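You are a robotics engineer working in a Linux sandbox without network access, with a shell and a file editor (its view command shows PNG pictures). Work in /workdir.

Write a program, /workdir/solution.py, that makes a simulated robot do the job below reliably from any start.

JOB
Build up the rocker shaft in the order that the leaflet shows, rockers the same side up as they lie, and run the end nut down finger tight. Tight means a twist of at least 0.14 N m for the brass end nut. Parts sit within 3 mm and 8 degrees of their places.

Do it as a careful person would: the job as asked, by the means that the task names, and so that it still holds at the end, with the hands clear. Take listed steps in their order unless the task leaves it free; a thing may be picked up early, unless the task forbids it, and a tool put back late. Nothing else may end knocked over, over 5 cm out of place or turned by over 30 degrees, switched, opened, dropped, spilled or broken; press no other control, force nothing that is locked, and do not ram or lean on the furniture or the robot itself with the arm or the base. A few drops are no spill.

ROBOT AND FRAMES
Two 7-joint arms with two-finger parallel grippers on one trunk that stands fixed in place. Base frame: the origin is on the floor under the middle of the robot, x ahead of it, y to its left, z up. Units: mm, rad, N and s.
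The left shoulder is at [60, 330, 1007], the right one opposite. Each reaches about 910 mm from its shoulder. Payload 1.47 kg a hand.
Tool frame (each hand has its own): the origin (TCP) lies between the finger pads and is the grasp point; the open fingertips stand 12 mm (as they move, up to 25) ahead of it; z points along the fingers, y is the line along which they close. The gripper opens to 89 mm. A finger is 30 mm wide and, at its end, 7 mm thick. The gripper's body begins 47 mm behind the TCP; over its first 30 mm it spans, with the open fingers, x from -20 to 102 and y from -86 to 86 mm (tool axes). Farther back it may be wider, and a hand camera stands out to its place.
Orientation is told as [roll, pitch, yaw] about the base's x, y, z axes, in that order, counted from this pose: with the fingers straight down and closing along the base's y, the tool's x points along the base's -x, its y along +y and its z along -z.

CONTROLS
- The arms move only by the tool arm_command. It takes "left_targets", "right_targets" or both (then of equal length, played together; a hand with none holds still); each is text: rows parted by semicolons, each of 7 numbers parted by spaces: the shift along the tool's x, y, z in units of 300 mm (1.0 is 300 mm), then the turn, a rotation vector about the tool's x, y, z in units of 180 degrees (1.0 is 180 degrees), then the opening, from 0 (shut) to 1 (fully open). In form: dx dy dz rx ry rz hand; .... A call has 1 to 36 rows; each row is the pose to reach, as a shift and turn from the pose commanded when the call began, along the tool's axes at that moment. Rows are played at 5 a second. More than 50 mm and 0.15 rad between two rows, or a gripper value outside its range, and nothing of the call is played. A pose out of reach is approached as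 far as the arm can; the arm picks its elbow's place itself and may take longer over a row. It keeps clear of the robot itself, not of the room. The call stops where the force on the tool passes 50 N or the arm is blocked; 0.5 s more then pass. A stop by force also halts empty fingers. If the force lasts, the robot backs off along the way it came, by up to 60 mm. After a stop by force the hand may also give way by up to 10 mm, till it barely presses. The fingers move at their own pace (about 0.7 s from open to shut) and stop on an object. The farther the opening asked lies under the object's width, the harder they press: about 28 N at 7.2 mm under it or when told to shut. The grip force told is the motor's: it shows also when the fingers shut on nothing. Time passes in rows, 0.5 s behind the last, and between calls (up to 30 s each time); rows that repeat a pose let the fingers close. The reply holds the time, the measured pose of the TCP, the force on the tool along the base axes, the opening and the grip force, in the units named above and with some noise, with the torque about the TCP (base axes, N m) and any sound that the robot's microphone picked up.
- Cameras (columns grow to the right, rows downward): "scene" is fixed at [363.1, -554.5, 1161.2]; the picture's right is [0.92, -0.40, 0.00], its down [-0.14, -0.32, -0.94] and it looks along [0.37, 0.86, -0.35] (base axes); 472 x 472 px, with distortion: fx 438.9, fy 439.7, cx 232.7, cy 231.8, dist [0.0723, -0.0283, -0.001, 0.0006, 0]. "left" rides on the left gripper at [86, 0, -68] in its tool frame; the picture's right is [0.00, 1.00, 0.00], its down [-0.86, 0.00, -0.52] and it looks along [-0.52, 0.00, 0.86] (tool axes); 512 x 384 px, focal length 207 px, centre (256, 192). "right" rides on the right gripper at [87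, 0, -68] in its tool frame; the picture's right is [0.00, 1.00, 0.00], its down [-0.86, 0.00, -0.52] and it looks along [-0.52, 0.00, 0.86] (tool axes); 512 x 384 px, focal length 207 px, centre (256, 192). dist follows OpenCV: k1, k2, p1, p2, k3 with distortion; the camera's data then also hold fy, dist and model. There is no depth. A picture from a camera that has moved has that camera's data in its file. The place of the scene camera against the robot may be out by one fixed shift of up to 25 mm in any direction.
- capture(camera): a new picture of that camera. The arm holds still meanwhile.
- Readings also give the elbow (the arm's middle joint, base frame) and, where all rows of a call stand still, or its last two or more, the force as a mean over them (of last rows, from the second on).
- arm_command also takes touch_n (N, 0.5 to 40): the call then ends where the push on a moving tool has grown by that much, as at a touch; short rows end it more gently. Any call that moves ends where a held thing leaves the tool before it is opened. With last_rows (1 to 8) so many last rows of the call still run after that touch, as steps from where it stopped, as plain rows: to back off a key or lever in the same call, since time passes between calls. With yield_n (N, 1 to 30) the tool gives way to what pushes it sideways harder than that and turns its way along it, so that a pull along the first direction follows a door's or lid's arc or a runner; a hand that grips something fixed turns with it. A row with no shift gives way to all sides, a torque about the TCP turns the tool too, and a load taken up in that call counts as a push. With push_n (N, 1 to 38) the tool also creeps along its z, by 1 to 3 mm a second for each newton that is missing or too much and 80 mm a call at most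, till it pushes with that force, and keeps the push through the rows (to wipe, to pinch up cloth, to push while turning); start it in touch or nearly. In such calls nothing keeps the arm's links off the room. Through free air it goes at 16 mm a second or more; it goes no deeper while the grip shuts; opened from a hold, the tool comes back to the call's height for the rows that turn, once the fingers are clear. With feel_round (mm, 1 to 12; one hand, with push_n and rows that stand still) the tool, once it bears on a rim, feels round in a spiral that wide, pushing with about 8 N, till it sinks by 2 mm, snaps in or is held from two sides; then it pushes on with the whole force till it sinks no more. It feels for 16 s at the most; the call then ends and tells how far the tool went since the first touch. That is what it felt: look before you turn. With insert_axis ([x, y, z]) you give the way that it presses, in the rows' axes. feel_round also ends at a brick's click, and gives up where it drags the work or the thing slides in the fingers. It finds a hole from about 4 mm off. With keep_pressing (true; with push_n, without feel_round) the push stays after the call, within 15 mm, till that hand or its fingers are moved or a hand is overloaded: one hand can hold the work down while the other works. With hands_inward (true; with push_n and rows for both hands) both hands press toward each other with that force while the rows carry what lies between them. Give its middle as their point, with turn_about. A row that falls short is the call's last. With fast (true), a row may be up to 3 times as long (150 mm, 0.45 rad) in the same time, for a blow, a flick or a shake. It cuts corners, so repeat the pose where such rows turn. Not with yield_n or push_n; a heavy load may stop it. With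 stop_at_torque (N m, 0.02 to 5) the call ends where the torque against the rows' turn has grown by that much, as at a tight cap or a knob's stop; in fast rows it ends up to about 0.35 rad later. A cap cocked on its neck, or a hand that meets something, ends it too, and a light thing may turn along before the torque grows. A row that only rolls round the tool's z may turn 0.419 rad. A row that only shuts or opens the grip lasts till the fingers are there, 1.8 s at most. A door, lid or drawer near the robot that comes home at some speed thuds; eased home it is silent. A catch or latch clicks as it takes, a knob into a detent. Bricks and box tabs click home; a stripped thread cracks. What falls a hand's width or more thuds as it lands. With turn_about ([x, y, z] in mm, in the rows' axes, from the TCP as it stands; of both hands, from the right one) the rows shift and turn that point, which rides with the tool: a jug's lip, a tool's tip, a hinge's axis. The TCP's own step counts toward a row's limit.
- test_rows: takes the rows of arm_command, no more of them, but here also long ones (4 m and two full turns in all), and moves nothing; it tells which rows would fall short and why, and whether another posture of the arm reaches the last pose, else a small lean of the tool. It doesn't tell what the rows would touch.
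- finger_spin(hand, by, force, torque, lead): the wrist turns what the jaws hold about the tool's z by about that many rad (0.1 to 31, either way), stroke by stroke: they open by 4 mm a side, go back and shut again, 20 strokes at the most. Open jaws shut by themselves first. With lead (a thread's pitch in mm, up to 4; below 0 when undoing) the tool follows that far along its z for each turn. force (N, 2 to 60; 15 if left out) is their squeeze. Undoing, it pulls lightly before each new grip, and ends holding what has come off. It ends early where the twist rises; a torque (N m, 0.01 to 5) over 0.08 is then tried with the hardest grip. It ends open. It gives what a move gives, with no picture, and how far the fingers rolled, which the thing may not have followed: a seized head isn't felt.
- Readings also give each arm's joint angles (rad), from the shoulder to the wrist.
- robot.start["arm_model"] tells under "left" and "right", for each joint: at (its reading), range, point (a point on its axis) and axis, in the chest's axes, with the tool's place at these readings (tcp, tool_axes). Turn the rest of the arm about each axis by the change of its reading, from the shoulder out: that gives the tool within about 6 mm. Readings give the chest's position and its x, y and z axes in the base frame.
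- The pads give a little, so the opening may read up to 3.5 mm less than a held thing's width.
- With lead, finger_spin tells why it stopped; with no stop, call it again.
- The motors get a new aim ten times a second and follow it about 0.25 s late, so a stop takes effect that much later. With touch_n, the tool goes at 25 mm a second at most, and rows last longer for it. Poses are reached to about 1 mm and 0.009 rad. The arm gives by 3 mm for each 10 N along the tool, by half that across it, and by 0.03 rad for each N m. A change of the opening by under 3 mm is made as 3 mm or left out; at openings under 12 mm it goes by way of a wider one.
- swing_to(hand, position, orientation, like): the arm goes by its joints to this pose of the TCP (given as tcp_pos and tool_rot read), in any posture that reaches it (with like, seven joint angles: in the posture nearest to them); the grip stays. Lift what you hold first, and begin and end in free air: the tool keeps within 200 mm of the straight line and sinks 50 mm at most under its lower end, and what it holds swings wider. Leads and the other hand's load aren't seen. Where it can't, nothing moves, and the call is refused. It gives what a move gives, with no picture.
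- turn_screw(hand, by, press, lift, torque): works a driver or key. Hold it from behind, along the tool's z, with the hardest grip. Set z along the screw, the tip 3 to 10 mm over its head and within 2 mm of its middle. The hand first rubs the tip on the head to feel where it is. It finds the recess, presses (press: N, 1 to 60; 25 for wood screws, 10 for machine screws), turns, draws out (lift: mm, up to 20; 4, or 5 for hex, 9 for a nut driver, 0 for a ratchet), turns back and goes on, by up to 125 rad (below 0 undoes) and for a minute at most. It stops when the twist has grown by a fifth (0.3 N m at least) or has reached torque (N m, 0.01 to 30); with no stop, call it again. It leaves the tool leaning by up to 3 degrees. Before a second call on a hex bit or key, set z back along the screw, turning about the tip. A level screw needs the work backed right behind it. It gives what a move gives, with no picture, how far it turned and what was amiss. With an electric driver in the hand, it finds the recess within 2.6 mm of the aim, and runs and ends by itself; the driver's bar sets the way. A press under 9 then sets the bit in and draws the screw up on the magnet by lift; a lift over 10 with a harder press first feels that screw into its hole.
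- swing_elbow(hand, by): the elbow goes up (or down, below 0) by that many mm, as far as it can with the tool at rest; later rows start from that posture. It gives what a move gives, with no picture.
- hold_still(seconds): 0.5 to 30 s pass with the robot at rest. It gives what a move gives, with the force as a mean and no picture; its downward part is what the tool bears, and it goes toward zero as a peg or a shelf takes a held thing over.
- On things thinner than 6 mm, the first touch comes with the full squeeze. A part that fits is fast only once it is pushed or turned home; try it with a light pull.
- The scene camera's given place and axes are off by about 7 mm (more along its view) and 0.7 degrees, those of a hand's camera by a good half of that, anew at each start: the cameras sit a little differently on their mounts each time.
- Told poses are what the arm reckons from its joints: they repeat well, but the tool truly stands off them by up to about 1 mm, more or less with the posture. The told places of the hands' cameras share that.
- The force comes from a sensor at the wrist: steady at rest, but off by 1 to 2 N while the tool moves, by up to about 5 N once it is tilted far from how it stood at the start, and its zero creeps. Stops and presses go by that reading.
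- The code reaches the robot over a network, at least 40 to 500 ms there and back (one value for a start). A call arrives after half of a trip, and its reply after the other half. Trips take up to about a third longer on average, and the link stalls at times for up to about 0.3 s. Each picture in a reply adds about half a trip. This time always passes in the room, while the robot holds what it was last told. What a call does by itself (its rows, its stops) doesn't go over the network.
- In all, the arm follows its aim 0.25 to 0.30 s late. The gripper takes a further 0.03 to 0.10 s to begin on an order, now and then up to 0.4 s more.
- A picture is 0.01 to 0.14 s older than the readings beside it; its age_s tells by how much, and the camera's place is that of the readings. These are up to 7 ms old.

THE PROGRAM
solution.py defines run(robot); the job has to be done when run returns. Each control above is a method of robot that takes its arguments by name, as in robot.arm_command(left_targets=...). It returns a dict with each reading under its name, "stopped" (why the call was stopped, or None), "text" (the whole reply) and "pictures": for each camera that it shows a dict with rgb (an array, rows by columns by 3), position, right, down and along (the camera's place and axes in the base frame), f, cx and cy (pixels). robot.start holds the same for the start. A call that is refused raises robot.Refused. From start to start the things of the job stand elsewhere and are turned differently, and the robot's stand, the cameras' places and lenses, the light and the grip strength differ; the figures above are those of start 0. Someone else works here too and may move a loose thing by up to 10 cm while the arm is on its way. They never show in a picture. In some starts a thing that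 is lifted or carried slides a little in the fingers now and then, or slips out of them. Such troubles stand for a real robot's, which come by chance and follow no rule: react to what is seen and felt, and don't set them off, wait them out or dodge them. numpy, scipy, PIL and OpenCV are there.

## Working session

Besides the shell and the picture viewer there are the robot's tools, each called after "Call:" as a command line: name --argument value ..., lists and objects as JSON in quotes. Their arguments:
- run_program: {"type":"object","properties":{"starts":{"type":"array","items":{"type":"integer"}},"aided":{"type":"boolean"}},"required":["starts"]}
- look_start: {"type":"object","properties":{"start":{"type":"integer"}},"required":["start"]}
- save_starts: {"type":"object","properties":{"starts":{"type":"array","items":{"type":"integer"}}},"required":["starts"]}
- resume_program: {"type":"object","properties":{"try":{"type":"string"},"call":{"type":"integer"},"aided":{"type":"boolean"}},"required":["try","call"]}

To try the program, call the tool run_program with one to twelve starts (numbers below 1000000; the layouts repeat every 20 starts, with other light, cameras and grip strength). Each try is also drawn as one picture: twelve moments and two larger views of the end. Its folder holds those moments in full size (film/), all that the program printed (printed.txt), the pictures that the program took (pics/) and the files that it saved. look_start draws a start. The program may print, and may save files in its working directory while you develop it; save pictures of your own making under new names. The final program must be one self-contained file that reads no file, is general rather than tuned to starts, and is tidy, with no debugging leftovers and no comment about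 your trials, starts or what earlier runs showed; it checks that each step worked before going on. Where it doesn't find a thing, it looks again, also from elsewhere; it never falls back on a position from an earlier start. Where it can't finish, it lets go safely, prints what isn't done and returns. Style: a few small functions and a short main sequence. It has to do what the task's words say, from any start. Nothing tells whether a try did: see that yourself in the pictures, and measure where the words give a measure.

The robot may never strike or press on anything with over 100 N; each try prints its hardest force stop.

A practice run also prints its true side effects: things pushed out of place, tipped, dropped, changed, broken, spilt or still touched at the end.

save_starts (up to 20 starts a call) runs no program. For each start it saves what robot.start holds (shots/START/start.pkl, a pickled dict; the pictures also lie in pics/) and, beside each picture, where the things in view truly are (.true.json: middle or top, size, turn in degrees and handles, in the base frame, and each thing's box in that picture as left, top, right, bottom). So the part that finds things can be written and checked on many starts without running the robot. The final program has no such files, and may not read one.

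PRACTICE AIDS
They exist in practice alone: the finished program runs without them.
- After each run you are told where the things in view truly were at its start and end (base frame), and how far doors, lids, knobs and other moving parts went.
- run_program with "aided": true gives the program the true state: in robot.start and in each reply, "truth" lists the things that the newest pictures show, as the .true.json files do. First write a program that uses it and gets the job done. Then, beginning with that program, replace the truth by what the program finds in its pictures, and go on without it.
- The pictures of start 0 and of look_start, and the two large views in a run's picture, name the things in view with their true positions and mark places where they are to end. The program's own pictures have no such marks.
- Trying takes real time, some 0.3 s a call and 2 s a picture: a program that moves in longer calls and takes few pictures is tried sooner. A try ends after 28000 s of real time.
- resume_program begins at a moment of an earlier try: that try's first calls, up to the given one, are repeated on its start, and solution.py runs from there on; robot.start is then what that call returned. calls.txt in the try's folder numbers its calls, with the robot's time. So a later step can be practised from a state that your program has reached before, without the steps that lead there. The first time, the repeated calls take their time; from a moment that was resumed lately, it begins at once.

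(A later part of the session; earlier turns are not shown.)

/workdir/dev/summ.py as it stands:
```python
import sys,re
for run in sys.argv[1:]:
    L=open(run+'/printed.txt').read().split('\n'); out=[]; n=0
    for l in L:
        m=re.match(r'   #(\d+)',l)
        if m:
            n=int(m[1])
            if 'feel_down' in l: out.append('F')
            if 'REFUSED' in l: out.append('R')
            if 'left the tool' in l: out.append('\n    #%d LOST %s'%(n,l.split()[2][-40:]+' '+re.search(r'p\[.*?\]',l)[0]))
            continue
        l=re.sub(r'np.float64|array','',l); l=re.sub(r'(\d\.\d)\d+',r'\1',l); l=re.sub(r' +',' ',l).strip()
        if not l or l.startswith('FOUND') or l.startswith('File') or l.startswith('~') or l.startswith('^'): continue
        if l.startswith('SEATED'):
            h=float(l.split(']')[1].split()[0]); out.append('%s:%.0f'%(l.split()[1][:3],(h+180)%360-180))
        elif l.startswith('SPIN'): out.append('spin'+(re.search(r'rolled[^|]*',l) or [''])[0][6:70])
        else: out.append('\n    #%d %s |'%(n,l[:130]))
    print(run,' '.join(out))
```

Call:
run_program --starts '[0,1,2,4,5,6]' --aided true

```text
start 0: the program ran to its end; ended at 951 s after 990 calls; force stops 0; side effects: wk post2 is still touched; picture: runs/017_start0/film.png
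truly, at the start (base frame, mm): black exhaust rocker middle [692.0, 406.0, 760.0], turned -82.0 degrees; alloy pedestal middle [700.0, 304.0, 762.0], turned -86.0 degrees; blue inlet rocker middle [767.0, -109.0, 760.0], turned -85.0 degrees; yellow spacer spring middle [620.0, -20.0, 767.0], turned -90.0 degrees; black exhaust rocker middle [621.0, 410.0, 760.0], turned -96.0 degrees; alloy pedestal middle [780.0, 311.0, 762.0], turned -95.0 degrees; blue inlet rocker middle [691.0, -105.0, 760.0], turned -98.0 degrees; yellow spacer spring middle [690.0, -20.0, 767.0], turned -90.0 degrees; black exhaust rocker middle [766.0, 410.0, 760.0], turned -94.0 degrees; alloy pedestal middle [620.0, 305.0, 762.0], turned -90.0 degrees; blue inlet rocker middle [622.0, -109.0, 760.0], turned -86.0 degrees; bronze thrust collar middle [765.0, -10.0, 757.0], turned -90.0 degrees; brass end nut middle [645.0, 45.0, 758.0], turned -90.0 degrees; rocker shaft stand middle [685.0, 160.0, 884.0], turned -90.0 degrees
truly, at the end (base frame, mm): black exhaust rocker middle [686.0, 155.0, 786.0], turned -91.0 degrees; alloy pedestal middle [676.0, 159.0, 804.0], turned -89.0 degrees; blue inlet rocker middle [767.0, -109.0, 760.0], turned -85.0 degrees; yellow spacer spring middle [685.0, 159.0, 845.0], turned -90.0 degrees; black exhaust rocker middle [630.0, 324.0, 776.0], turned -118.0 degrees; alloy pedestal middle [216.0, 135.0, 1075.0], turned -29.0 degrees; blue inlet rocker middle [691.0, -105.0, 760.0], turned -98.0 degrees; yellow spacer spring middle [690.0, -20.0, 767.0], turned -90.0 degrees; black exhaust rocker middle [686.0, 155.0, 868.0], turned -89.0 degrees; alloy pedestal middle [620.0, 305.0, 762.0], turned -90.0 degrees; blue inlet rocker middle [686.0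, 156.0, 822.0], turned -91.0 degrees; bronze thrust collar middle [765.0, -10.0, 757.0], turned -90.0 degrees; brass end nut middle [645.0, 45.0, 758.0], turned -90.0 degrees

start 1: the program ran to its end; ended at 436 s after 219 calls; force stops 0; side effects: wk post3 on the floor; wk exhaust2 was dropped, not set down; wk post3 was dropped, not set down; wk exhaust1 was dropped, not set down; picture: runs/017_start1/film.png
truly, at the start (base frame, mm): black exhaust rocker middle [692.0, 405.0, 760.0], turned -82.0 degrees; alloy pedestal middle [700.0, 304.0, 762.0], turned -86.0 degrees; blue inlet rocker middle [767.0, -110.0, 760.0], turned -85.0 degrees; yellow spacer spring middle [620.0, -20.0, 767.0], turned -90.0 degrees; black exhaust rocker middle [621.0, 410.0, 760.0], turned -96.0 degrees; alloy pedestal middle [780.0, 311.0, 762.0], turned -95.0 degrees; blue inlet rocker middle [691.0, -105.0, 760.0], turned -98.0 degrees; yellow spacer spring middle [690.0, -20.0, 767.0], turned -90.0 degrees; black exhaust rocker middle [766.0, 410.0, 760.0], turned -94.0 degrees; alloy pedestal middle [620.0, 305.0, 762.0], turned -90.0 degrees; blue inlet rocker middle [622.0, -110.0, 760.0], turned -86.0 degrees; bronze thrust collar middle [765.0, -10.0, 757.0], turned -90.0 degrees; brass end nut middle [645.0, 45.0, 758.0], turned -90.0 degrees; rocker shaft stand middle [685.0, 160.0, 884.0], turned -90.0 degrees; rocker job board middle [735.0, 160.0, 752.0], turned -90.0 degrees
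truly, at the end (base frame, mm): black exhaust rocker middle [686.0, 155.0, 852.0], turned -92.0 degrees; alloy pedestal middle [676.0, 159.0, 788.0], turned -90.0 degrees; blue inlet rocker middle [767.0, -110.0, 760.0], turned -85.0 degrees; yellow spacer spring middle [685.0, 159.0, 829.0], turned -92.0 degrees; black exhaust rocker middle [711.0, 208.0, 772.0], turned -78.0 degrees; alloy pedestal middle [780.0, 310.0, 762.0], turned -95.0 degrees; blue inlet rocker middle [691.0, -105.0, 760.0], turned -98.0 degrees; yellow spacer spring middle [690.0, -20.0, 767.0], turned -90.0 degrees; black exhaust rocker middle [766.0, 410.0, 760.0], turned -94.0 degrees; alloy pedestal middle [553.0, -322.0, 10.0], turned 33.0 degrees; blue inlet rocker middle [687.0, 155.0, 806.0], turned -86.0 degrees; bronze thrust collar middle [765.0, -10.0, 757.0], turned -90.0 degrees; brass end nut middle [645.0, 45.0, 758.0], turned -90.0 degrees; rocker shaft stand middle [685.0, 160.0, 884.0], turned -90.0 degrees; rocker job board middle [735.0, 160.0, 752.0], turned -90.0 degrees; rocker shaft leaflet middle [1061.0, 212.0, 873.0], turned -99.0 degrees

start 2: the program ran to its end; ended at 163 s after 87 calls; force stops 0; side effects: wk post3 is still touched; picture: runs/017_start2/film.png
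truly, at the start (base frame, mm): black exhaust rocker middle [692.0, 406.0, 760.0], turned -82.0 degrees; alloy pedestal middle [700.0, 304.0, 762.0], turned -86.0 degrees; blue inlet rocker middle [767.0, -109.0, 760.0], turned -85.0 degrees; yellow spacer spring middle [620.0, -20.0, 767.0], turned -90.0 degrees; black exhaust rocker middle [621.0, 410.0, 760.0], turned -96.0 degrees; alloy pedestal middle [780.0, 311.0, 762.0], turned -95.0 degrees; blue inlet rocker middle [691.0, -105.0, 760.0], turned -98.0 degrees; yellow spacer spring middle [690.0, -20.0, 767.0], turned -90.0 degrees; black exhaust rocker middle [766.0, 410.0, 760.0], turned -94.0 degrees; alloy pedestal middle [620.0, 305.0, 762.0], turned -90.0 degrees; blue inlet rocker middle [622.0, -109.0, 760.0], turned -86.0 degrees; bronze thrust collar middle [765.0, -10.0, 757.0], turned -90.0 degrees; brass end nut middle [645.0, 45.0, 758.0], turned -90.0 degrees; rocker shaft stand middle [685.0, 160.0, 884.0], turned -90.0 degrees
truly, at the end (base frame, mm): black exhaust rocker middle [687.0, 155.0, 786.0], turned -92.0 degrees; alloy pedestal middle [700.0, 305.0, 762.0], turned -86.0 degrees; blue inlet rocker middle [767.0, -109.0, 760.0], turned -85.0 degrees; yellow spacer spring middle [620.0, -20.0, 767.0], turned -90.0 degrees; black exhaust rocker middle [708.0, 266.0, 764.0], turned 47.0 degrees; alloy pedestal middle [780.0, 311.0, 762.0], turned -95.0 degrees; blue inlet rocker middle [691.0, -105.0, 760.0], turned -98.0 degrees; yellow spacer spring middle [690.0, -20.0, 767.0], turned -90.0 degrees; black exhaust rocker middle [766.0, 410.0, 760.0], turned -94.0 degrees; alloy pedestal middle [696.0, 205.0, 865.0], turned -106.0 degrees; blue inlet rocker middle [622.0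, -109.0, 760.0], turned -86.0 degrees; bronze thrust collar middle [765.0, -10.0, 757.0], turned -90.0 degrees; brass end nut middle [645.0, 45.0, 758.0], turned -90.0 degrees; rocker shaft stand middle [685.0, 160.0, 884.0], turned -90.0 degrees; rocker job board middle [735.0, 160.0, 752.0], turned -90.0 degrees; rocker shaft leaflet middle [1052.0, 145.0, 873.0], turned -79.0 degrees

start 4: the program ran to its end; ended at 1102 s after 517 calls; force stops 0; side effects: none; picture: runs/017_start4/film.png
truly, at the start (base frame, mm): black exhaust rocker middle [692.0, 405.0, 760.0], turned -82.0 degrees; alloy pedestal middle [700.0, 304.0, 762.0], turned -86.0 degrees; blue inlet rocker middle [767.0, -110.0, 760.0], turned -85.0 degrees; yellow spacer spring middle [620.0, -20.0, 767.0], turned -90.0 degrees; black exhaust rocker middle [621.0, 410.0, 760.0], turned -96.0 degrees; alloy pedestal middle [780.0, 311.0, 762.0], turned -95.0 degrees; blue inlet rocker middle [691.0, -105.0, 760.0], turned -98.0 degrees; yellow spacer spring middle [690.0, -20.0, 767.0], turned -90.0 degrees; black exhaust rocker middle [766.0, 410.0, 760.0], turned -94.0 degrees; alloy pedestal middle [620.0, 305.0, 762.0], turned -90.0 degrees; blue inlet rocker middle [622.0, -110.0, 760.0], turned -86.0 degrees; bronze thrust collar middle [765.0, -10.0, 757.0], turned -90.0 degrees; brass end nut middle [645.0, 45.0, 758.0], turned -90.0 degrees; rocker shaft stand middle [685.0, 160.0, 884.0], turned -90.0 degrees; rocker job board middle [735.0, 160.0, 752.0], turned -90.0 degrees
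truly, at the end (base frame, mm): black exhaust rocker middle [687.0, 155.0, 868.0], turned -90.0 degrees; alloy pedestal middle [676.0, 159.0, 886.0], turned -90.0 degrees; blue inlet rocker middle [687.0, 156.0, 986.0], turned -90.0 degrees; yellow spacer spring middle [686.0, 159.0, 845.0], turned -90.0 degrees; black exhaust rocker middle [687.0, 155.0, 786.0], turned -91.0 degrees; alloy pedestal middle [676.0, 160.0, 968.0], turned -90.0 degrees; blue inlet rocker middle [687.0, 155.0, 822.0], turned -91.0 degrees; yellow spacer spring middle [685.0, 159.0, 927.0], turned -90.0 degrees; black exhaust rocker middle [687.0, 155.0, 950.0], turned -92.0 degrees; alloy pedestal middle [676.0, 160.0, 804.0], turned -90.0 degrees; blue inlet rocker middle [687.0, 155.0, 904.0], turned -92.0 degrees; bronze thrust collar middle [685.0, 160.0, 999.0], turned -89.0 degrees; brass end nut middle [686.0, 160.0, 1012.0], turned -87.0 degrees; rocker shaft stand middle [686.0, 160.0, 884.0], turned -90.0 degrees

start 5: the program ran to its end; ended at 496 s after 262 calls; force stops 0; side effects: none; picture: runs/017_start5/film.png
truly, at the start (base frame, mm): black exhaust rocker middle [692.0, 406.0, 760.0], turned -82.0 degrees; alloy pedestal middle [700.0, 304.0, 762.0], turned -86.0 degrees; blue inlet rocker middle [767.0, -109.0, 760.0], turned -85.0 degrees; yellow spacer spring middle [620.0, -20.0, 767.0], turned -90.0 degrees; black exhaust rocker middle [621.0, 410.0, 760.0], turned -96.0 degrees; alloy pedestal middle [780.0, 311.0, 762.0], turned -95.0 degrees; blue inlet rocker middle [691.0, -105.0, 760.0], turned -98.0 degrees; yellow spacer spring middle [690.0, -20.0, 767.0], turned -90.0 degrees; black exhaust rocker middle [766.0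, 410.0, 760.0], turned -94.0 degrees; alloy pedestal middle [620.0, 305.0, 762.0], turned -90.0 degrees; blue inlet rocker middle [622.0, -109.0, 760.0], turned -86.0 degrees; bronze thrust collar middle [765.0, -10.0, 757.0], turned -90.0 degrees; brass end nut middle [645.0, 45.0, 758.0], turned -90.0 degrees
truly, at the end (base frame, mm): black exhaust rocker middle [686.0, 156.0, 868.0], turned -90.0 degrees; alloy pedestal middle [675.0, 159.0, 886.0], turned -90.0 degrees; blue inlet rocker middle [767.0, -109.0, 760.0], turned -85.0 degrees; yellow spacer spring middle [684.0, 160.0, 845.0], turned -91.0 degrees; black exhaust rocker middle [686.0, 155.0, 786.0], turned -90.0 degrees; alloy pedestal middle [780.0, 311.0, 762.0], turned -95.0 degrees; blue inlet rocker middle [686.0, 155.0, 904.0], turned -92.0 degrees; yellow spacer spring middle [643.0, 42.0, 779.0], turned -90.0 degrees; black exhaust rocker middle [766.0, 410.0, 760.0], turned -94.0 degrees; alloy pedestal middle [676.0, 161.0, 804.0], turned -97.0 degrees; blue inlet rocker middle [686.0, 155.0, 822.0], turned -91.0 degrees; bronze thrust collar middle [765.0, -10.0, 757.0], turned -90.0 degrees; brass end nut middle [645.0, 45.0, 758.0], turned -90.0 degrees; rocker shaft stand middle [685.0, 160.0, 884.0], turned -90.0 degrees

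start 6: the program ran to its end; ended at 442 s after 195 calls; force stops 0; side effects: none; picture: runs/017_start6/film.png
truly, at the start (base frame, mm): black exhaust rocker middle [692.0, 405.0, 760.0], turned -82.0 degrees; alloy pedestal middle [700.0, 304.0, 762.0], turned -86.0 degrees; blue inlet rocker middle [767.0, -110.0, 760.0], turned -85.0 degrees; yellow spacer spring middle [620.0, -20.0, 767.0], turned -90.0 degrees; black exhaust rocker middle [621.0, 410.0, 760.0], turned -96.0 degrees; alloy pedestal middle [780.0, 311.0, 762.0], turned -95.0 degrees; blue inlet rocker middle [691.0, -105.0, 760.0], turned -98.0 degrees; yellow spacer spring middle [690.0, -20.0, 767.0], turned -90.0 degrees; black exhaust rocker middle [766.0, 410.0, 760.0], turned -94.0 degrees; alloy pedestal middle [620.0, 305.0, 762.0], turned -90.0 degrees; blue inlet rocker middle [622.0, -110.0, 760.0], turned -86.0 degrees; bronze thrust collar middle [765.0, -10.0, 757.0], turned -90.0 degrees; brass end nut middle [645.0, 45.0, 758.0], turned -90.0 degrees
truly, at the end (base frame, mm): black exhaust rocker middle [686.0, 155.0, 786.0], turned -90.0 degrees; alloy pedestal middle [699.0, 304.0, 762.0], turned -84.0 degrees; blue inlet rocker middle [767.0, -110.0, 760.0], turned -85.0 degrees; yellow spacer spring middle [685.0, 159.0, 845.0], turned -90.0 degrees; black exhaust rocker middle [762.0, 260.0, 760.0], turned -152.0 degrees; alloy pedestal middle [781.0, 312.0, 762.0], turned -95.0 degrees; blue inlet rocker middle [691.0, -105.0, 760.0], turned -98.0 degrees; yellow spacer spring middle [690.0, -20.0, 767.0], turned -90.0 degrees; black exhaust rocker middle [685.0, 164.0, 868.0], turned 97.0 degrees; alloy pedestal middle [675.0, 160.0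, 804.0], turned -90.0 degrees; blue inlet rocker middle [686.0, 155.0, 822.0], turned -90.0 degrees; bronze thrust collar middle [765.0, -10.0, 757.0], turned -90.0 degrees; brass end nut middle [645.0, 45.0, 758.0], turned -90.0 degrees; rocker shaft stand middle [685.0, 160.0, 884.0], turned -90.0 degrees
```

```bash
cd /workdir; sed -i 's/l\[:130\]/l[:200]/' dev/summ.py; python dev/summ.py runs/017_start{0,1,2} | cut -c1-260 | uniq -f1 | head -70
```

```text
runs/017_start0 
    #15 STAND [(([685.1, 159.4, 751.0]), (0.0), (0.5)), (([687.2, 161.4, 751.6]), (-0.1), (0.5))] | 
    #27 CHAOS tilted black rocker -14 | 
    #37 CHAOS dropped black rocker [633. 331. 986.] [('black', [692.0, 406.0, 760.0], -82.0, 0), ('black', [630.0, 323.0, 777.0], -116.0, 42), ('black', [766.0, 410.0, 760.0], -94.0, 0)] | 
    #37 the black rocker slipped from the fingers; trying again | bla:-2 
    #63 CHAOS tilted pedestal -8 | F 
    #80 the pedestal did not go down the shaft; trying again | 
    #93 AIM [-1.9 -0.9 0. ] 0.4 | F ped:-2 F blu:0 spr:0 bla:1 
    #184 CHAOS dropped pedestal [ 573. 162. 1056.] [('alloy', [676.0, 159.0, 804.0], -89.0, 0), ('alloy', [539.0, 213.0, 750.0], 31.0, 180), ('alloy', [620.0, 305.0, 762.0], -90.0, 0)] | 
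    #188 the pedestal fell beside the shaft; trying again | 
    #194 CHAOS tilted pedestal -6 | R R R R R R R R R R R R R R R R R R R R R R R R R R R R R R 
    #255 the left arm found no free way; trying again | R R R R R R R R R R R R R R R R R R R R R R R R R R R R R R R R R R R R R R R R R R R R R R R R R R R R R R R R 
    #339 the left arm found no free way; trying again | R R R R R R R R R R R R R R R R R R R R R R R R R R R R R R R R R R R R R R R R R R R R R R R R R R R R R R R 
    #416 the left arm found no free way; trying again | R R R R R R R R R R R R R R R R R R R R R R R R R R R R R R R R R R R R R R R R R R R R R R R R R R R R R R 
    #568 the left arm found no free way; trying again | R R R R R R R R R R R R R R R R R R R R R R R R R R R R R R R R R R R R R R R R R R R R R R 
    #634 the left arm found no free way; trying again | R R R R R R R R R R R R R R R R R R R R R R R R R R R R R R R R R R R R R R R R R R R R R R R R R R R R R R 
    #798 the left arm found no free way; trying again | R R R R R R R R R R R R R R R R R R R R R R R R R R R R R R R R R R R R R R R R R R R R R R R R R R R R R R R 
    #881 the left arm found no free way; trying again | R R R R R R R R R R R R R R R R R R R R R R R 
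    #916 Not done: the pedestal could not be fitted. Still to be fitted: pedestal, blue rocker, spring, black rocker, pedestal, blue rocker, collar, nut. | R R R R R R R R R R R R R R R R R R R R R R R R R R R R R R R R R R R R R R R R R R R R R R R R R R R R 
    #990 end t 950.5 |
runs/017_start1 
    #19 STAND [(([684.4 , 158.6, 750.9]), (-0.3), (0.4)), (([686.2 , 159.8, 750.8]), (0.0), (0.5))] | 
    #39 CHAOS dropped black rocker [ 655. 235. 1055.] [('black', [692.0, 405.0, 760.0], -82.0, 0), ('black', [711.0, 209.0, 772.0], -78.0, 180), ('black', [766.0, 410.0, 760.0], -94.0, 0)] | bla:4 
    #49 CHAOS tilted pedestal -15 | 
    #60 CHAOS dropped pedestal [ 674. 195. 1054.] [('alloy', [700.0, 304.0, 762.0], -86.0, 0), ('alloy', [780.0, 311.0, 762.0], -95.0, 0), ('alloy', [553.0, -322.0, 10.0], 33.0, 0)] | 
    #64 the pedestal fell beside the shaft; trying again | F F 
    #111 CHAOS tilted spring -15 | F 
    #128 the spring did not go down the shaft; trying again | 
    #141 the shaft is not where it was; trying again | 
    #154 AIM [-1.1 -6.6 0. ] 0.3 | F F 
    #186 CHAOS dropped black rocker [675. 375. 921.] [('black', [671.0, 333.0, 760.0], -76.0, 0), ('black', [711.0, 208.0, 772.0], -78.0, 180), ('black', [766.0, 410.0, 760.0], -94.0, 0)] | 
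    #186 the black rocker slipped from the fingers; trying again | F bla:-180 bla:164 
    #219 the left arm found no free way; trying again | 
    #219 Not done: the black rocker could not be fitted. Still to be fitted: black rocker, pedestal, blue rocker, spring, black rocker, pedestal, blue rocker, collar, nut. | 
    #219 end t 435.5 |
runs/017_start2 
    #15 STAND [(([685.3, 158.5, 751.1]), (-0.0), (0.4)), (([684.0, 163.3, 751.7]), (-0.1), (0.6))] | 
    #35 CHAOS dropped black rocker [ 656. 232. 1056.] [('black', [692.0, 406.0, 760.0], -82.0, 0), ('black', [708.0, 266.0, 764.0], 47.0, 90), ('black', [766.0, 410.0, 760.0], -94.0, 0)] | 
    #39 the black rocker fell beside the shaft; trying again | F bla:-2 
    #73 CHAOS dropped pedestal [ 676. 216. 1054.] [('alloy', [700.0, 305.0, 762.0], -86.0, 0), ('alloy', [780.0, 311.0, 762.0], -95.0, 0), ('alloy', [696.0, 205.0, 774.0], -106.0, 0)] | 
    #77 the pedestal fell beside the shaft; trying again | 
    #87 the left arm found no free way; trying again | 
    #87 Not done: the pedestal could not be fitted. Still to be fitted: pedestal, blue rocker, spring, black rocker, pedestal, blue rocker, spring, black rocker, pedestal, blue rocker, collar, nut. | 
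    #87 end t 163.0 |
```

```bash
cd /workdir; python dev/summ.py runs/017_start{4,5,6} | cut -c1-260 | uniq -f1 | head -70
```

```text
runs/017_start4 
    #15 STAND [(([685.8, 160.0 , 752.0]), (-0.3), (0.5)), (([686.1, 161.8 , 751.4]), (-0.2), (0.6))] | 
    #27 CHAOS tilted black rocker -13 | 
    #38 CHAOS dropped black rocker [ 672. 194. 1056.] [('black', [692.0, 405.0, 760.0], -82.0, 0), ('black', [667.0, 211.0, 772.0], 137.0, 0), ('black', [766.0, 410.0, 760.0], -94.0, 0)] | 
    #42 the black rocker fell beside the shaft; trying again | R R R R F bla:1 F ped:-0 
    #105 CHAOS dropped blue rocker [ 638. 28. 1029.] [('blue ', [767.0, -110.0, 760.0], -85.0, 0), ('blue ', [691.0, -105.0, 760.0], -98.0, 0), ('blue ', [663.0, 25.0, 765.0], -112.0, 34)] | 
    #105 the blue rocker slipped from the fingers; trying again | blu:-0 
    #131 CHAOS tilted spring -12 | F 
    #148 the spring did not go down the shaft; trying again | 
    #161 AIM [ 0.6 -0.2 0. ] 0.6 | spr:0 F bla:-0 F ped:-0 
    #230 the blue rocker did not come between the fingers; trying again | 
    #236 the blue rocker is not where it was; trying again | 
    #279 the blue rocker is not where it was; trying again | blu:-1 
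    #308 CHAOS tilted spring -9 | F 
    #325 the spring did not go down the shaft; trying again | 
    #338 AIM [ 1.3 -0.2 0. ] 0.6 | F spr:0 F bla:-3 
    #381 CHAOS tilted pedestal -14 | F F 
    #401 the pedestal did not go down the shaft; trying again | 
    #415 AIM [ 0.3 -0.3 0. ] 0.4 | F ped:-1 blu:-0 F col:0 
    #492 AIM [-0.4 0.4 0. ] 0.6 | 
    #505 TOUCH [-0.5 -0.2 8.5] | spin 10.0 False 6.2 [ 0.8 -1.8 4.6] 39.1 spin 10.0 False 3.8 [ 0.5 -2.7 4.1] 39.1 spin 10.0 False 1.4 [-1.0 -2.2 1.8] 39.1 spin 7.5 True -0.3 [ 1.0e+00 -2.1e+00 -2.4e-05] 39.1 nut:-1 
    #516 The rocker shaft is built up and its nut is tight. | 
    #517 end t 1101.8 |
runs/017_start5 
    #15 STAND [(([684.8, 159.2 , 751.0]), (-0.0), (0.4)), (([684.8, 160.6 , 751.0]), (-2.7e-17), (0.5))] | bla:-2 F ped:-3 
    #76 CHAOS released at top | blu:-32 blu:-0 F spr:0 bla:-2 F ped:-3 
    #174 CHAOS released at top | blu:8 blu:-0 
    #204 CHAOS dropped spring [654. 19. 969.] [('yello', [684.0, 160.0, 845.0], -91.0, 0), ('yello', [643.0, 42.0, 779.0], -90.0, 0)] | 
    #204 the spring slipped from the fingers; trying again | 
    #213 no spring was found within reach; trying again | 
    #261 Not done: the spring could not be fitted. Still to be fitted: spring, black rocker, pedestal, blue rocker, collar, nut. | 
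    #262 end t 495.6 |
runs/017_start6 
    #15 STAND [(([684.4, 158.0, 751.9]), (0.6), (0.5)), (([685.9, 161.9, 752.7]), (-0.0), (0.6))] | 
    #32 the black rocker did not come between the fingers; trying again | 
    #46 CHAOS dropped black rocker [ 684. 250. 1057.] [('black', [692.0, 405.0, 760.0], -82.0, 0), ('black', [762.0, 260.0, 760.0], -152.0, 0), ('black', [766.0, 410.0, 760.0], -94.0, 0)] | 
    #50 the black rocker fell beside the shaft; trying again | F bla:-1 F ped:0 F blu:0 spr:0 
    #148 CHAOS dropped black rocker [ 643. 265. 1057.] [('black', [686.0, 155.0, 786.0], -90.0, 0), ('black', [762.0, 260.0, 760.0], -152.0, 0), ('black', [612.0, 254.0, 764.0], -76.0, 167)] | 
    #152 the black rocker fell beside the shaft; trying again | R R F bla:-172 bla:3 
    #193 the left arm found no free way; trying again | 
    #193 Not done: the pedestal could not be fitted. Still to be fitted: pedestal, blue rocker, spring, black rocker, pedestal, blue rocker, collar, nut. | 
    #195 end t 442.2 |
```

```bash
cd /workdir; sed -n '/#189 /,/#208 /p' runs/017_start0/printed.txt | cut -c1-200; grep -B3 -A8 -m1 REFUSED runs/017_start4/printed.txt | cut -c1-200; grep -B2 -A4 -m1 REFUSED runs/017_start6/printed.txt | cut -c1-200
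```

```text
   #189 t378 add_part>fetch>survey>go>travel>swing l swing p[593.0, 354.1, 991.4] w44.0 F[0.4, -0.6, -0.3] q[-0.1, 0.2, -0.0, 1.7, 0.1, 1.2, 1.5]  
   #190 t380 add_part>fetch>survey>open l arm_c p[593.0, 354.4, 991.4] w88.8 F[0.2, -0.6, -0.1] q[-0.1, 0.2, -0.0, 1.7, 0.1, 1.2, 1.5]  
   #191 add_part>fetch>survey picture
   #192 t387 add_part>fetch>look_closely>go>travel>swing l swing p[538.7, 212.3, 860.1] w88.8 F[0.6, -1.2, 0.2] q[0.1, 0.4, -0.3, 2.1, -1.9, -0.8, -2.2]  
   #193 t388 add_part>fetch>look_closely>open l arm_c p[539.2, 212.8, 860.5] w44.0 F[0.3, -0.5, 0.0] q[0.1, 0.4, -0.3, 2.1, -1.9, -0.8, -2.2]  
   #194 add_part>fetch>look_closely picture
FOUND pedestal [542.93596042 204.91394053 739.38970947] 302.0 0.6016924977302551 0 40.0 14 (0.0, 0.0)
CHAOS tilted pedestal -6
   #195 t390 add_part>fetch>pick_up>close_on>close_on l arm_c p[540.0, 210.2, 806.0] w44.0 F[0.4, -0.3, -0.1] q[0.1, 0.6, -0.3, 2.0, -1.9, -0.7, -2.2]  
   #196 t392 add_part>fetch>pick_up>close_on>close_on l arm_c p[539.6, 209.9, 770.1] w44.0 F[0.5, -0.2, 0.1] q[0.1, 0.6, -0.2, 2.1, -1.8, -0.7, -2.3]  
   #197 t394 add_part>fetch>pick_up>close_on>close_on>open l arm_c p[539.7, 209.9, 770.5] w29.2 F[0.3, -0.4, 0.0] q[0.1, 0.6, -0.2, 2.1, -1.8, -0.7, -2.3]  
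   #198 t395 add_part>fetch>pick_up>close_on l arm_c p[539.1, 209.4, 796.0] w29.2 F[0.8, -0.4, -1.1] q[0.1, 0.6, -0.3, 2.0, -1.9, -0.7, -2.2]  
   #199 t396 add_part>fetch>pick_up>close_on l arm_c p[537.9, 208.6, 796.3] w29.2 F[0.0, -1.3, -1.4] q[-0.0, 0.6, -0.2, 2.1, -1.7, -0.7, -2.5]  
   #200 t397 add_part>fetch>pick_up>close_on l arm_c p[537.6, 208.8, 787.0] w29.2 F[0.4, -0.6, -0.5] q[-0.0, 0.6, -0.2, 2.1, -1.7, -0.7, -2.5]  
   #201 t399 add_part>fetch>pick_up l arm_c p[537.7, 208.4, 877.3] w29.2 F[0.6, -0.4, -0.6] q[0.1, 0.4, -0.2, 2.1, -2.0, -0.8, -2.1]  
   #202 add_part>bring_over_shaft>bring_over_shaft>travel>swing REFUSED it found no way there; nothing moved
   #203 t402 add_part>bring_over_shaft>bring_over_shaft>travel>swing l swing p[366.7, 148.7, 1112.2] w29.2 F[0.7, -0.6, -0.9] q[-0.1, -0.7, -0.0, 2.6, -2.0, -0.8, -2.1]  
   #204 add_part>bring_over_shaft>bring_over_shaft>travel>swing REFUSED it found no way there; nothing moved
   #205 t404 add_part>bring_over_shaft>bring_over_shaft>travel>swing l swing p[498.1, 208.2, 1051.1] w29.2 F[0.4, -0.4, -1.0] q[-0.0, 0.1, -0.1, 1.9, -2.4, -1.0, -1.5]  
   #206 add_part>bring_over_shaft>bring_over_shaft>travel>swing REFUSED it found no way there; nothing moved
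   #207 add_part>bring_over_shaft>bring_over_shaft>travel>swing REFUSED it found no way there; nothing moved
   #208 t407 add_part>bring_over_shaft>bring_over_shaft>travel>swing l swing p[337.8, 208.0, 1051.2] w29.2 F[0.6, -0.3, -0.8] q[-0.6, -0.5, 0.3, 2.4, -2.2, -1.2, -1.7]  
   #51 t96 add_part>fetch>pick_up>close_on>close_on>open l arm_c p[668.8, 214.0, 793.6] w27.6 F[-1.2, 0.7, 1.5] q[-0.1, 0.6, 0.2, 1.9, 1.0, 0.6, 1.2]  
   #52 t97 add_part>fetch>pick_up l arm_c p[668.5, 213.7, 883.6] w27.6 F[-1.2, 0.5, 0.3] q[-0.1, 0.4, 0.2, 1.9, 0.9, 0.7, 1.4]  
   #53 t99 add_part>bring_over_shaft>bring_over_shaft>travel>swing l swing p[468.8, 214.5, 1051.7] w27.6 F[-1.5, 0.8, 0.3] q[0.1, -0.4, -0.1, 2.4, 0.7, 1.0, 1.7]  
   #54 add_part>bring_over_shaft>bring_over_shaft>travel>swing REFUSED it found no way there; nothing moved
   #55 t102 add_part>bring_over_shaft>bring_over_shaft>travel>swing l swing p[628.5, 215.0, 1052.2] w27.6 F[-1.4, 0.5, 0.1] q[0.1, 0.1, -0.1, 1.8, 0.8, 1.0, 1.7]  
   #56 add_part>bring_over_shaft>bring_over_shaft>travel>swing REFUSED it found no way there; nothing moved
   #57 t104 add_part>bring_over_shaft>bring_over_shaft>travel>swing l swing p[471.2, 293.3, 1097.0] w27.6 F[-1.3, -0.5, 0.8] q[-0.1, -0.7, 0.0, 2.6, 0.9, 0.7, 1.4]  
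   #58 add_part>bring_over_shaft>bring_over_shaft>travel>swing REFUSED it found no way there; nothing moved
   #59 t107 add_part>bring_over_shaft>bring_over_shaft>travel>swing l swing p[628.3, 214.7, 1051.6] w27.6 F[-1.2, 0.6, 0.2] q[-0.1, 0.1, 0.1, 1.8, 0.8, 1.0, 1.7]  
   #60 add_part>bring_over_shaft>bring_over_shaft>travel>swing REFUSED it found no way there; nothing moved
   #61 t112 add_part>bring_over_shaft>bring_over_shaft>travel>swing l swing p[189.6, 481.1, 1019.0] w27.6 F[0.5, 1.1, -3.9] q[-0.1, -0.7, -0.0, 2.6, -0.6, 1.8, -1.4]  
   #62 t116 add_part>bring_over_shaft>bring_over_shaft>travel>swing l swing p[641.7, 53.0, 1055.9] w27.6 F[0.5, -1.1, -1.7] q[0.8, 0.9, -0.2, 0.6, -0.6, 1.8, -1.4]  
   #162 t366 add_part>fetch>pick_up l arm_c p[612.4, 261.7, 873.6] w29.6 F[0.2, -0.2, -1.3] q[-0.2, 0.6, 0.1, 1.6, 0.6, 1.3, 0.9]  
   #163 t368 add_part>bring_over_shaft>bring_over_shaft>travel>swing l swing p[572.0, 261.2, 1053.0] w29.6 F[0.5, -0.6, -1.6] q[-0.2, 0.3, 0.1, 1.5, 0.6, 1.7, 1.1]  
   #164 add_part>bring_over_shaft>bring_over_shaft>travel>swing REFUSED it found no way there; nothing moved
   #165 t371 add_part>bring_over_shaft>bring_over_shaft>travel>swing l swing p[336.3, 240.4, 1011.7] w29.6 F[0.3, -0.4, -1.1] q[-0.1, -0.7, 0.0, 2.6, 0.6, 1.3, 0.9]  
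   #166 add_part>bring_over_shaft>bring_over_shaft>travel>swing REFUSED it found no way there; nothing moved
   #167 t374 add_part>bring_over_shaft>bring_over_shaft>travel>swing l swing p[572.3, 261.4, 1052.0] w27.4 F[0.6, -0.3, -1.1] q[-0.2, 0.3, 0.0, 1.5, 0.6, 1.7, 1.1]  
   #168 t378 add_part>bring_over_shaft>bring_over_shaft>travel>swing l swing p[442.0, 51.6, 1052.8] w27.4 F[0.4, 0.0, -1.0] q[0.9, 0.2, 0.0, 1.6, -0.6, 1.7, -1.0]  
```

```bash
cd /workdir; sed -n '/#176 /,/#195 /p' runs/017_start6/printed.txt | uniq | cut -c1-170 | grep -v "open "; echo; sed -n '/#21[5] /,/#219 /p' runs/017_start1/printed.txt | cut -c1-170
```

```text
   #176 t400 add_part>slide_on>slide_on>sink l arm_c p[682.8, 155.0, 890.5] w27.0 F[1.8, -2.8, 0.2] q[0.6, 0.8, -0.2, 1.3, -0.6, 1.2, -1.2]  
   #178 t403 add_part>inspect l arm_c p[682.3, 155.3, 980.6] w42.6 F[0.4, -0.1, -0.5] q[0.6, 0.7, -0.1, 1.2, -0.6, 1.4, -1.3]  
   #179 add_part>inspect picture
   #180 t406 add_part>inspect>back_off l arm_c p[645.1, 62.4, 980.2] w42.6 F[0.2, -0.1, -0.2] q[0.7, 0.8, -0.1, 1.0, -0.6, 1.6, -1.3]  
SEATED black rocker [ 0.6   -0.975  0.   ] 188.39999999999998 0.3546130657196045
   #181 t409 add_part>straighten>look_down_on>go>travel>swing l swing p[445.9, 62.7, 1052.2] w42.6 F[0.4, -0.2, -0.2] q[0.9, 0.2, -0.0, 1.7, -0.6, 1.7, -1.0]  
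   #182 t414 add_part>straighten>look_down_on>go>travel>swing l swing p[668.3, 274.0, 1056.5] w42.6 F[0.3, -0.3, -0.4] q[-0.2, 0.4, 0.1, 1.4, 0.7, 1.4, 1.4]  
   #184 t417 add_part>straighten>look_down_on l arm_c p[684.1, 164.7, 980.7] w48.3 F[0.2, -0.1, -0.3] q[-0.1, 0.5, 0.1, 1.5, 0.7, 1.1, 1.5]  
   #185 add_part>straighten>look_down_on picture
   #187 t424 add_part>straighten>close_on>close_on l arm_c p[684.6, 159.4, 949.5] w42.6 F[0.3, -0.3, -0.3] q[1.5, 1.6, -1.8, 1.8, 1.6, 1.1, 3.1]  
   #188 t426 add_part>straighten>close_on>close_on l arm_c p[683.8, 158.7, 949.3] w42.6 F[0.4, 0.0, -0.2] q[1.5, 1.6, -1.8, 1.8, 1.6, 1.1, 3.1]  
   #189 t427 add_part>straighten>close_on>close_on l arm_c p[684.2, 157.8, 949.3] w42.6 F[0.4, -0.1, -0.1] q[1.5, 1.6, -1.8, 1.8, 1.6, 1.1, 3.1]  
   #190 t429 add_part>straighten>close_on>close_on>let_go l arm_c p[683.5, 158.0, 1005.3] w42.6 F[0.4, -0.3, -0.4] q[1.4, 1.6, -2.0, 1.8, 1.6, 1.3, 3.1]  
   #191 t430 add_part>straighten>inspect l arm_c p[683.4, 157.9, 1005.2] w42.6 F[0.3, -0.2, -0.3] q[1.4, 1.6, -2.0, 1.8, 1.6, 1.3, 3.1]  
   #192 add_part>straighten>inspect picture
   #193 t432 add_part>straighten>inspect>back_off l arm_c p[634.5, 143.8, 1005.1] w42.6 F[0.4, -0.4, -0.2] q[1.6, 1.7, -2.0, 1.9, 1.6, 1.3, 3.1]  
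SEATED black rocker [1.275 1.35  0.   ] 2.8000000000000114 0.3542289137840271
the left arm found no free way; trying again
Not done: the pedestal could not be fitted. Still to be fitted: pedestal, blue rocker, spring, black rocker, pedestal, blue rocker, collar, nut.
   #194 t440 withdraw>park>travel>swing l swing p[219.7, 300.3, 1052.1] w42.6 F[0.4, -0.2, -0.5] q[-0.8, -1.5, 0.0, 2.8, 0.6, 1.8, 1.8]  
   #195 t442 withdraw>park>travel>swing l swing p[419.9, 299.9, 1037.4] w42.6 F[0.5, -0.3, 0.0] q[-0.1, -0.7, 0.0, 2.6, 0.5, 0.9, 2.1]  

   #215 t432 add_part>straighten>close_on>close_on l arm_c p[681.8, 164.4, 958.2] w41.6 F[-0.1, 0.6, 0.4] q[-0.0, 1.2, 0.2, 0.4, 0.4, 1.9, 1.2]  
   #216 t433 add_part>straighten>close_on>close_on>let_go l arm_c p[680.1, 164.0, 968.3] w41.6 F[0.0, 0.6, 0.3] q[-0.0, 1.1, 0.3, 0.4, 0.4, 1.9, 1.2]  
   #217 t434 add_part>straighten>inspect l arm_c p[679.7, 164.9, 968.0] w41.6 F[-0.1, 0.6, 0.0] q[-0.0, 1.2, 0.3, 0.3, 0.4, 1.9, 1.3]  
   #218 add_part>straighten>inspect picture
   #219 t436 add_part>straighten>inspect>back_off l arm_c p[680.2, 169.0, 966.8] w41.6 F[-0.1, 0.6, -0.1] q[-0.0, 1.2, 0.3, 0.4, 0.4, 1.9, 1.2]  
```

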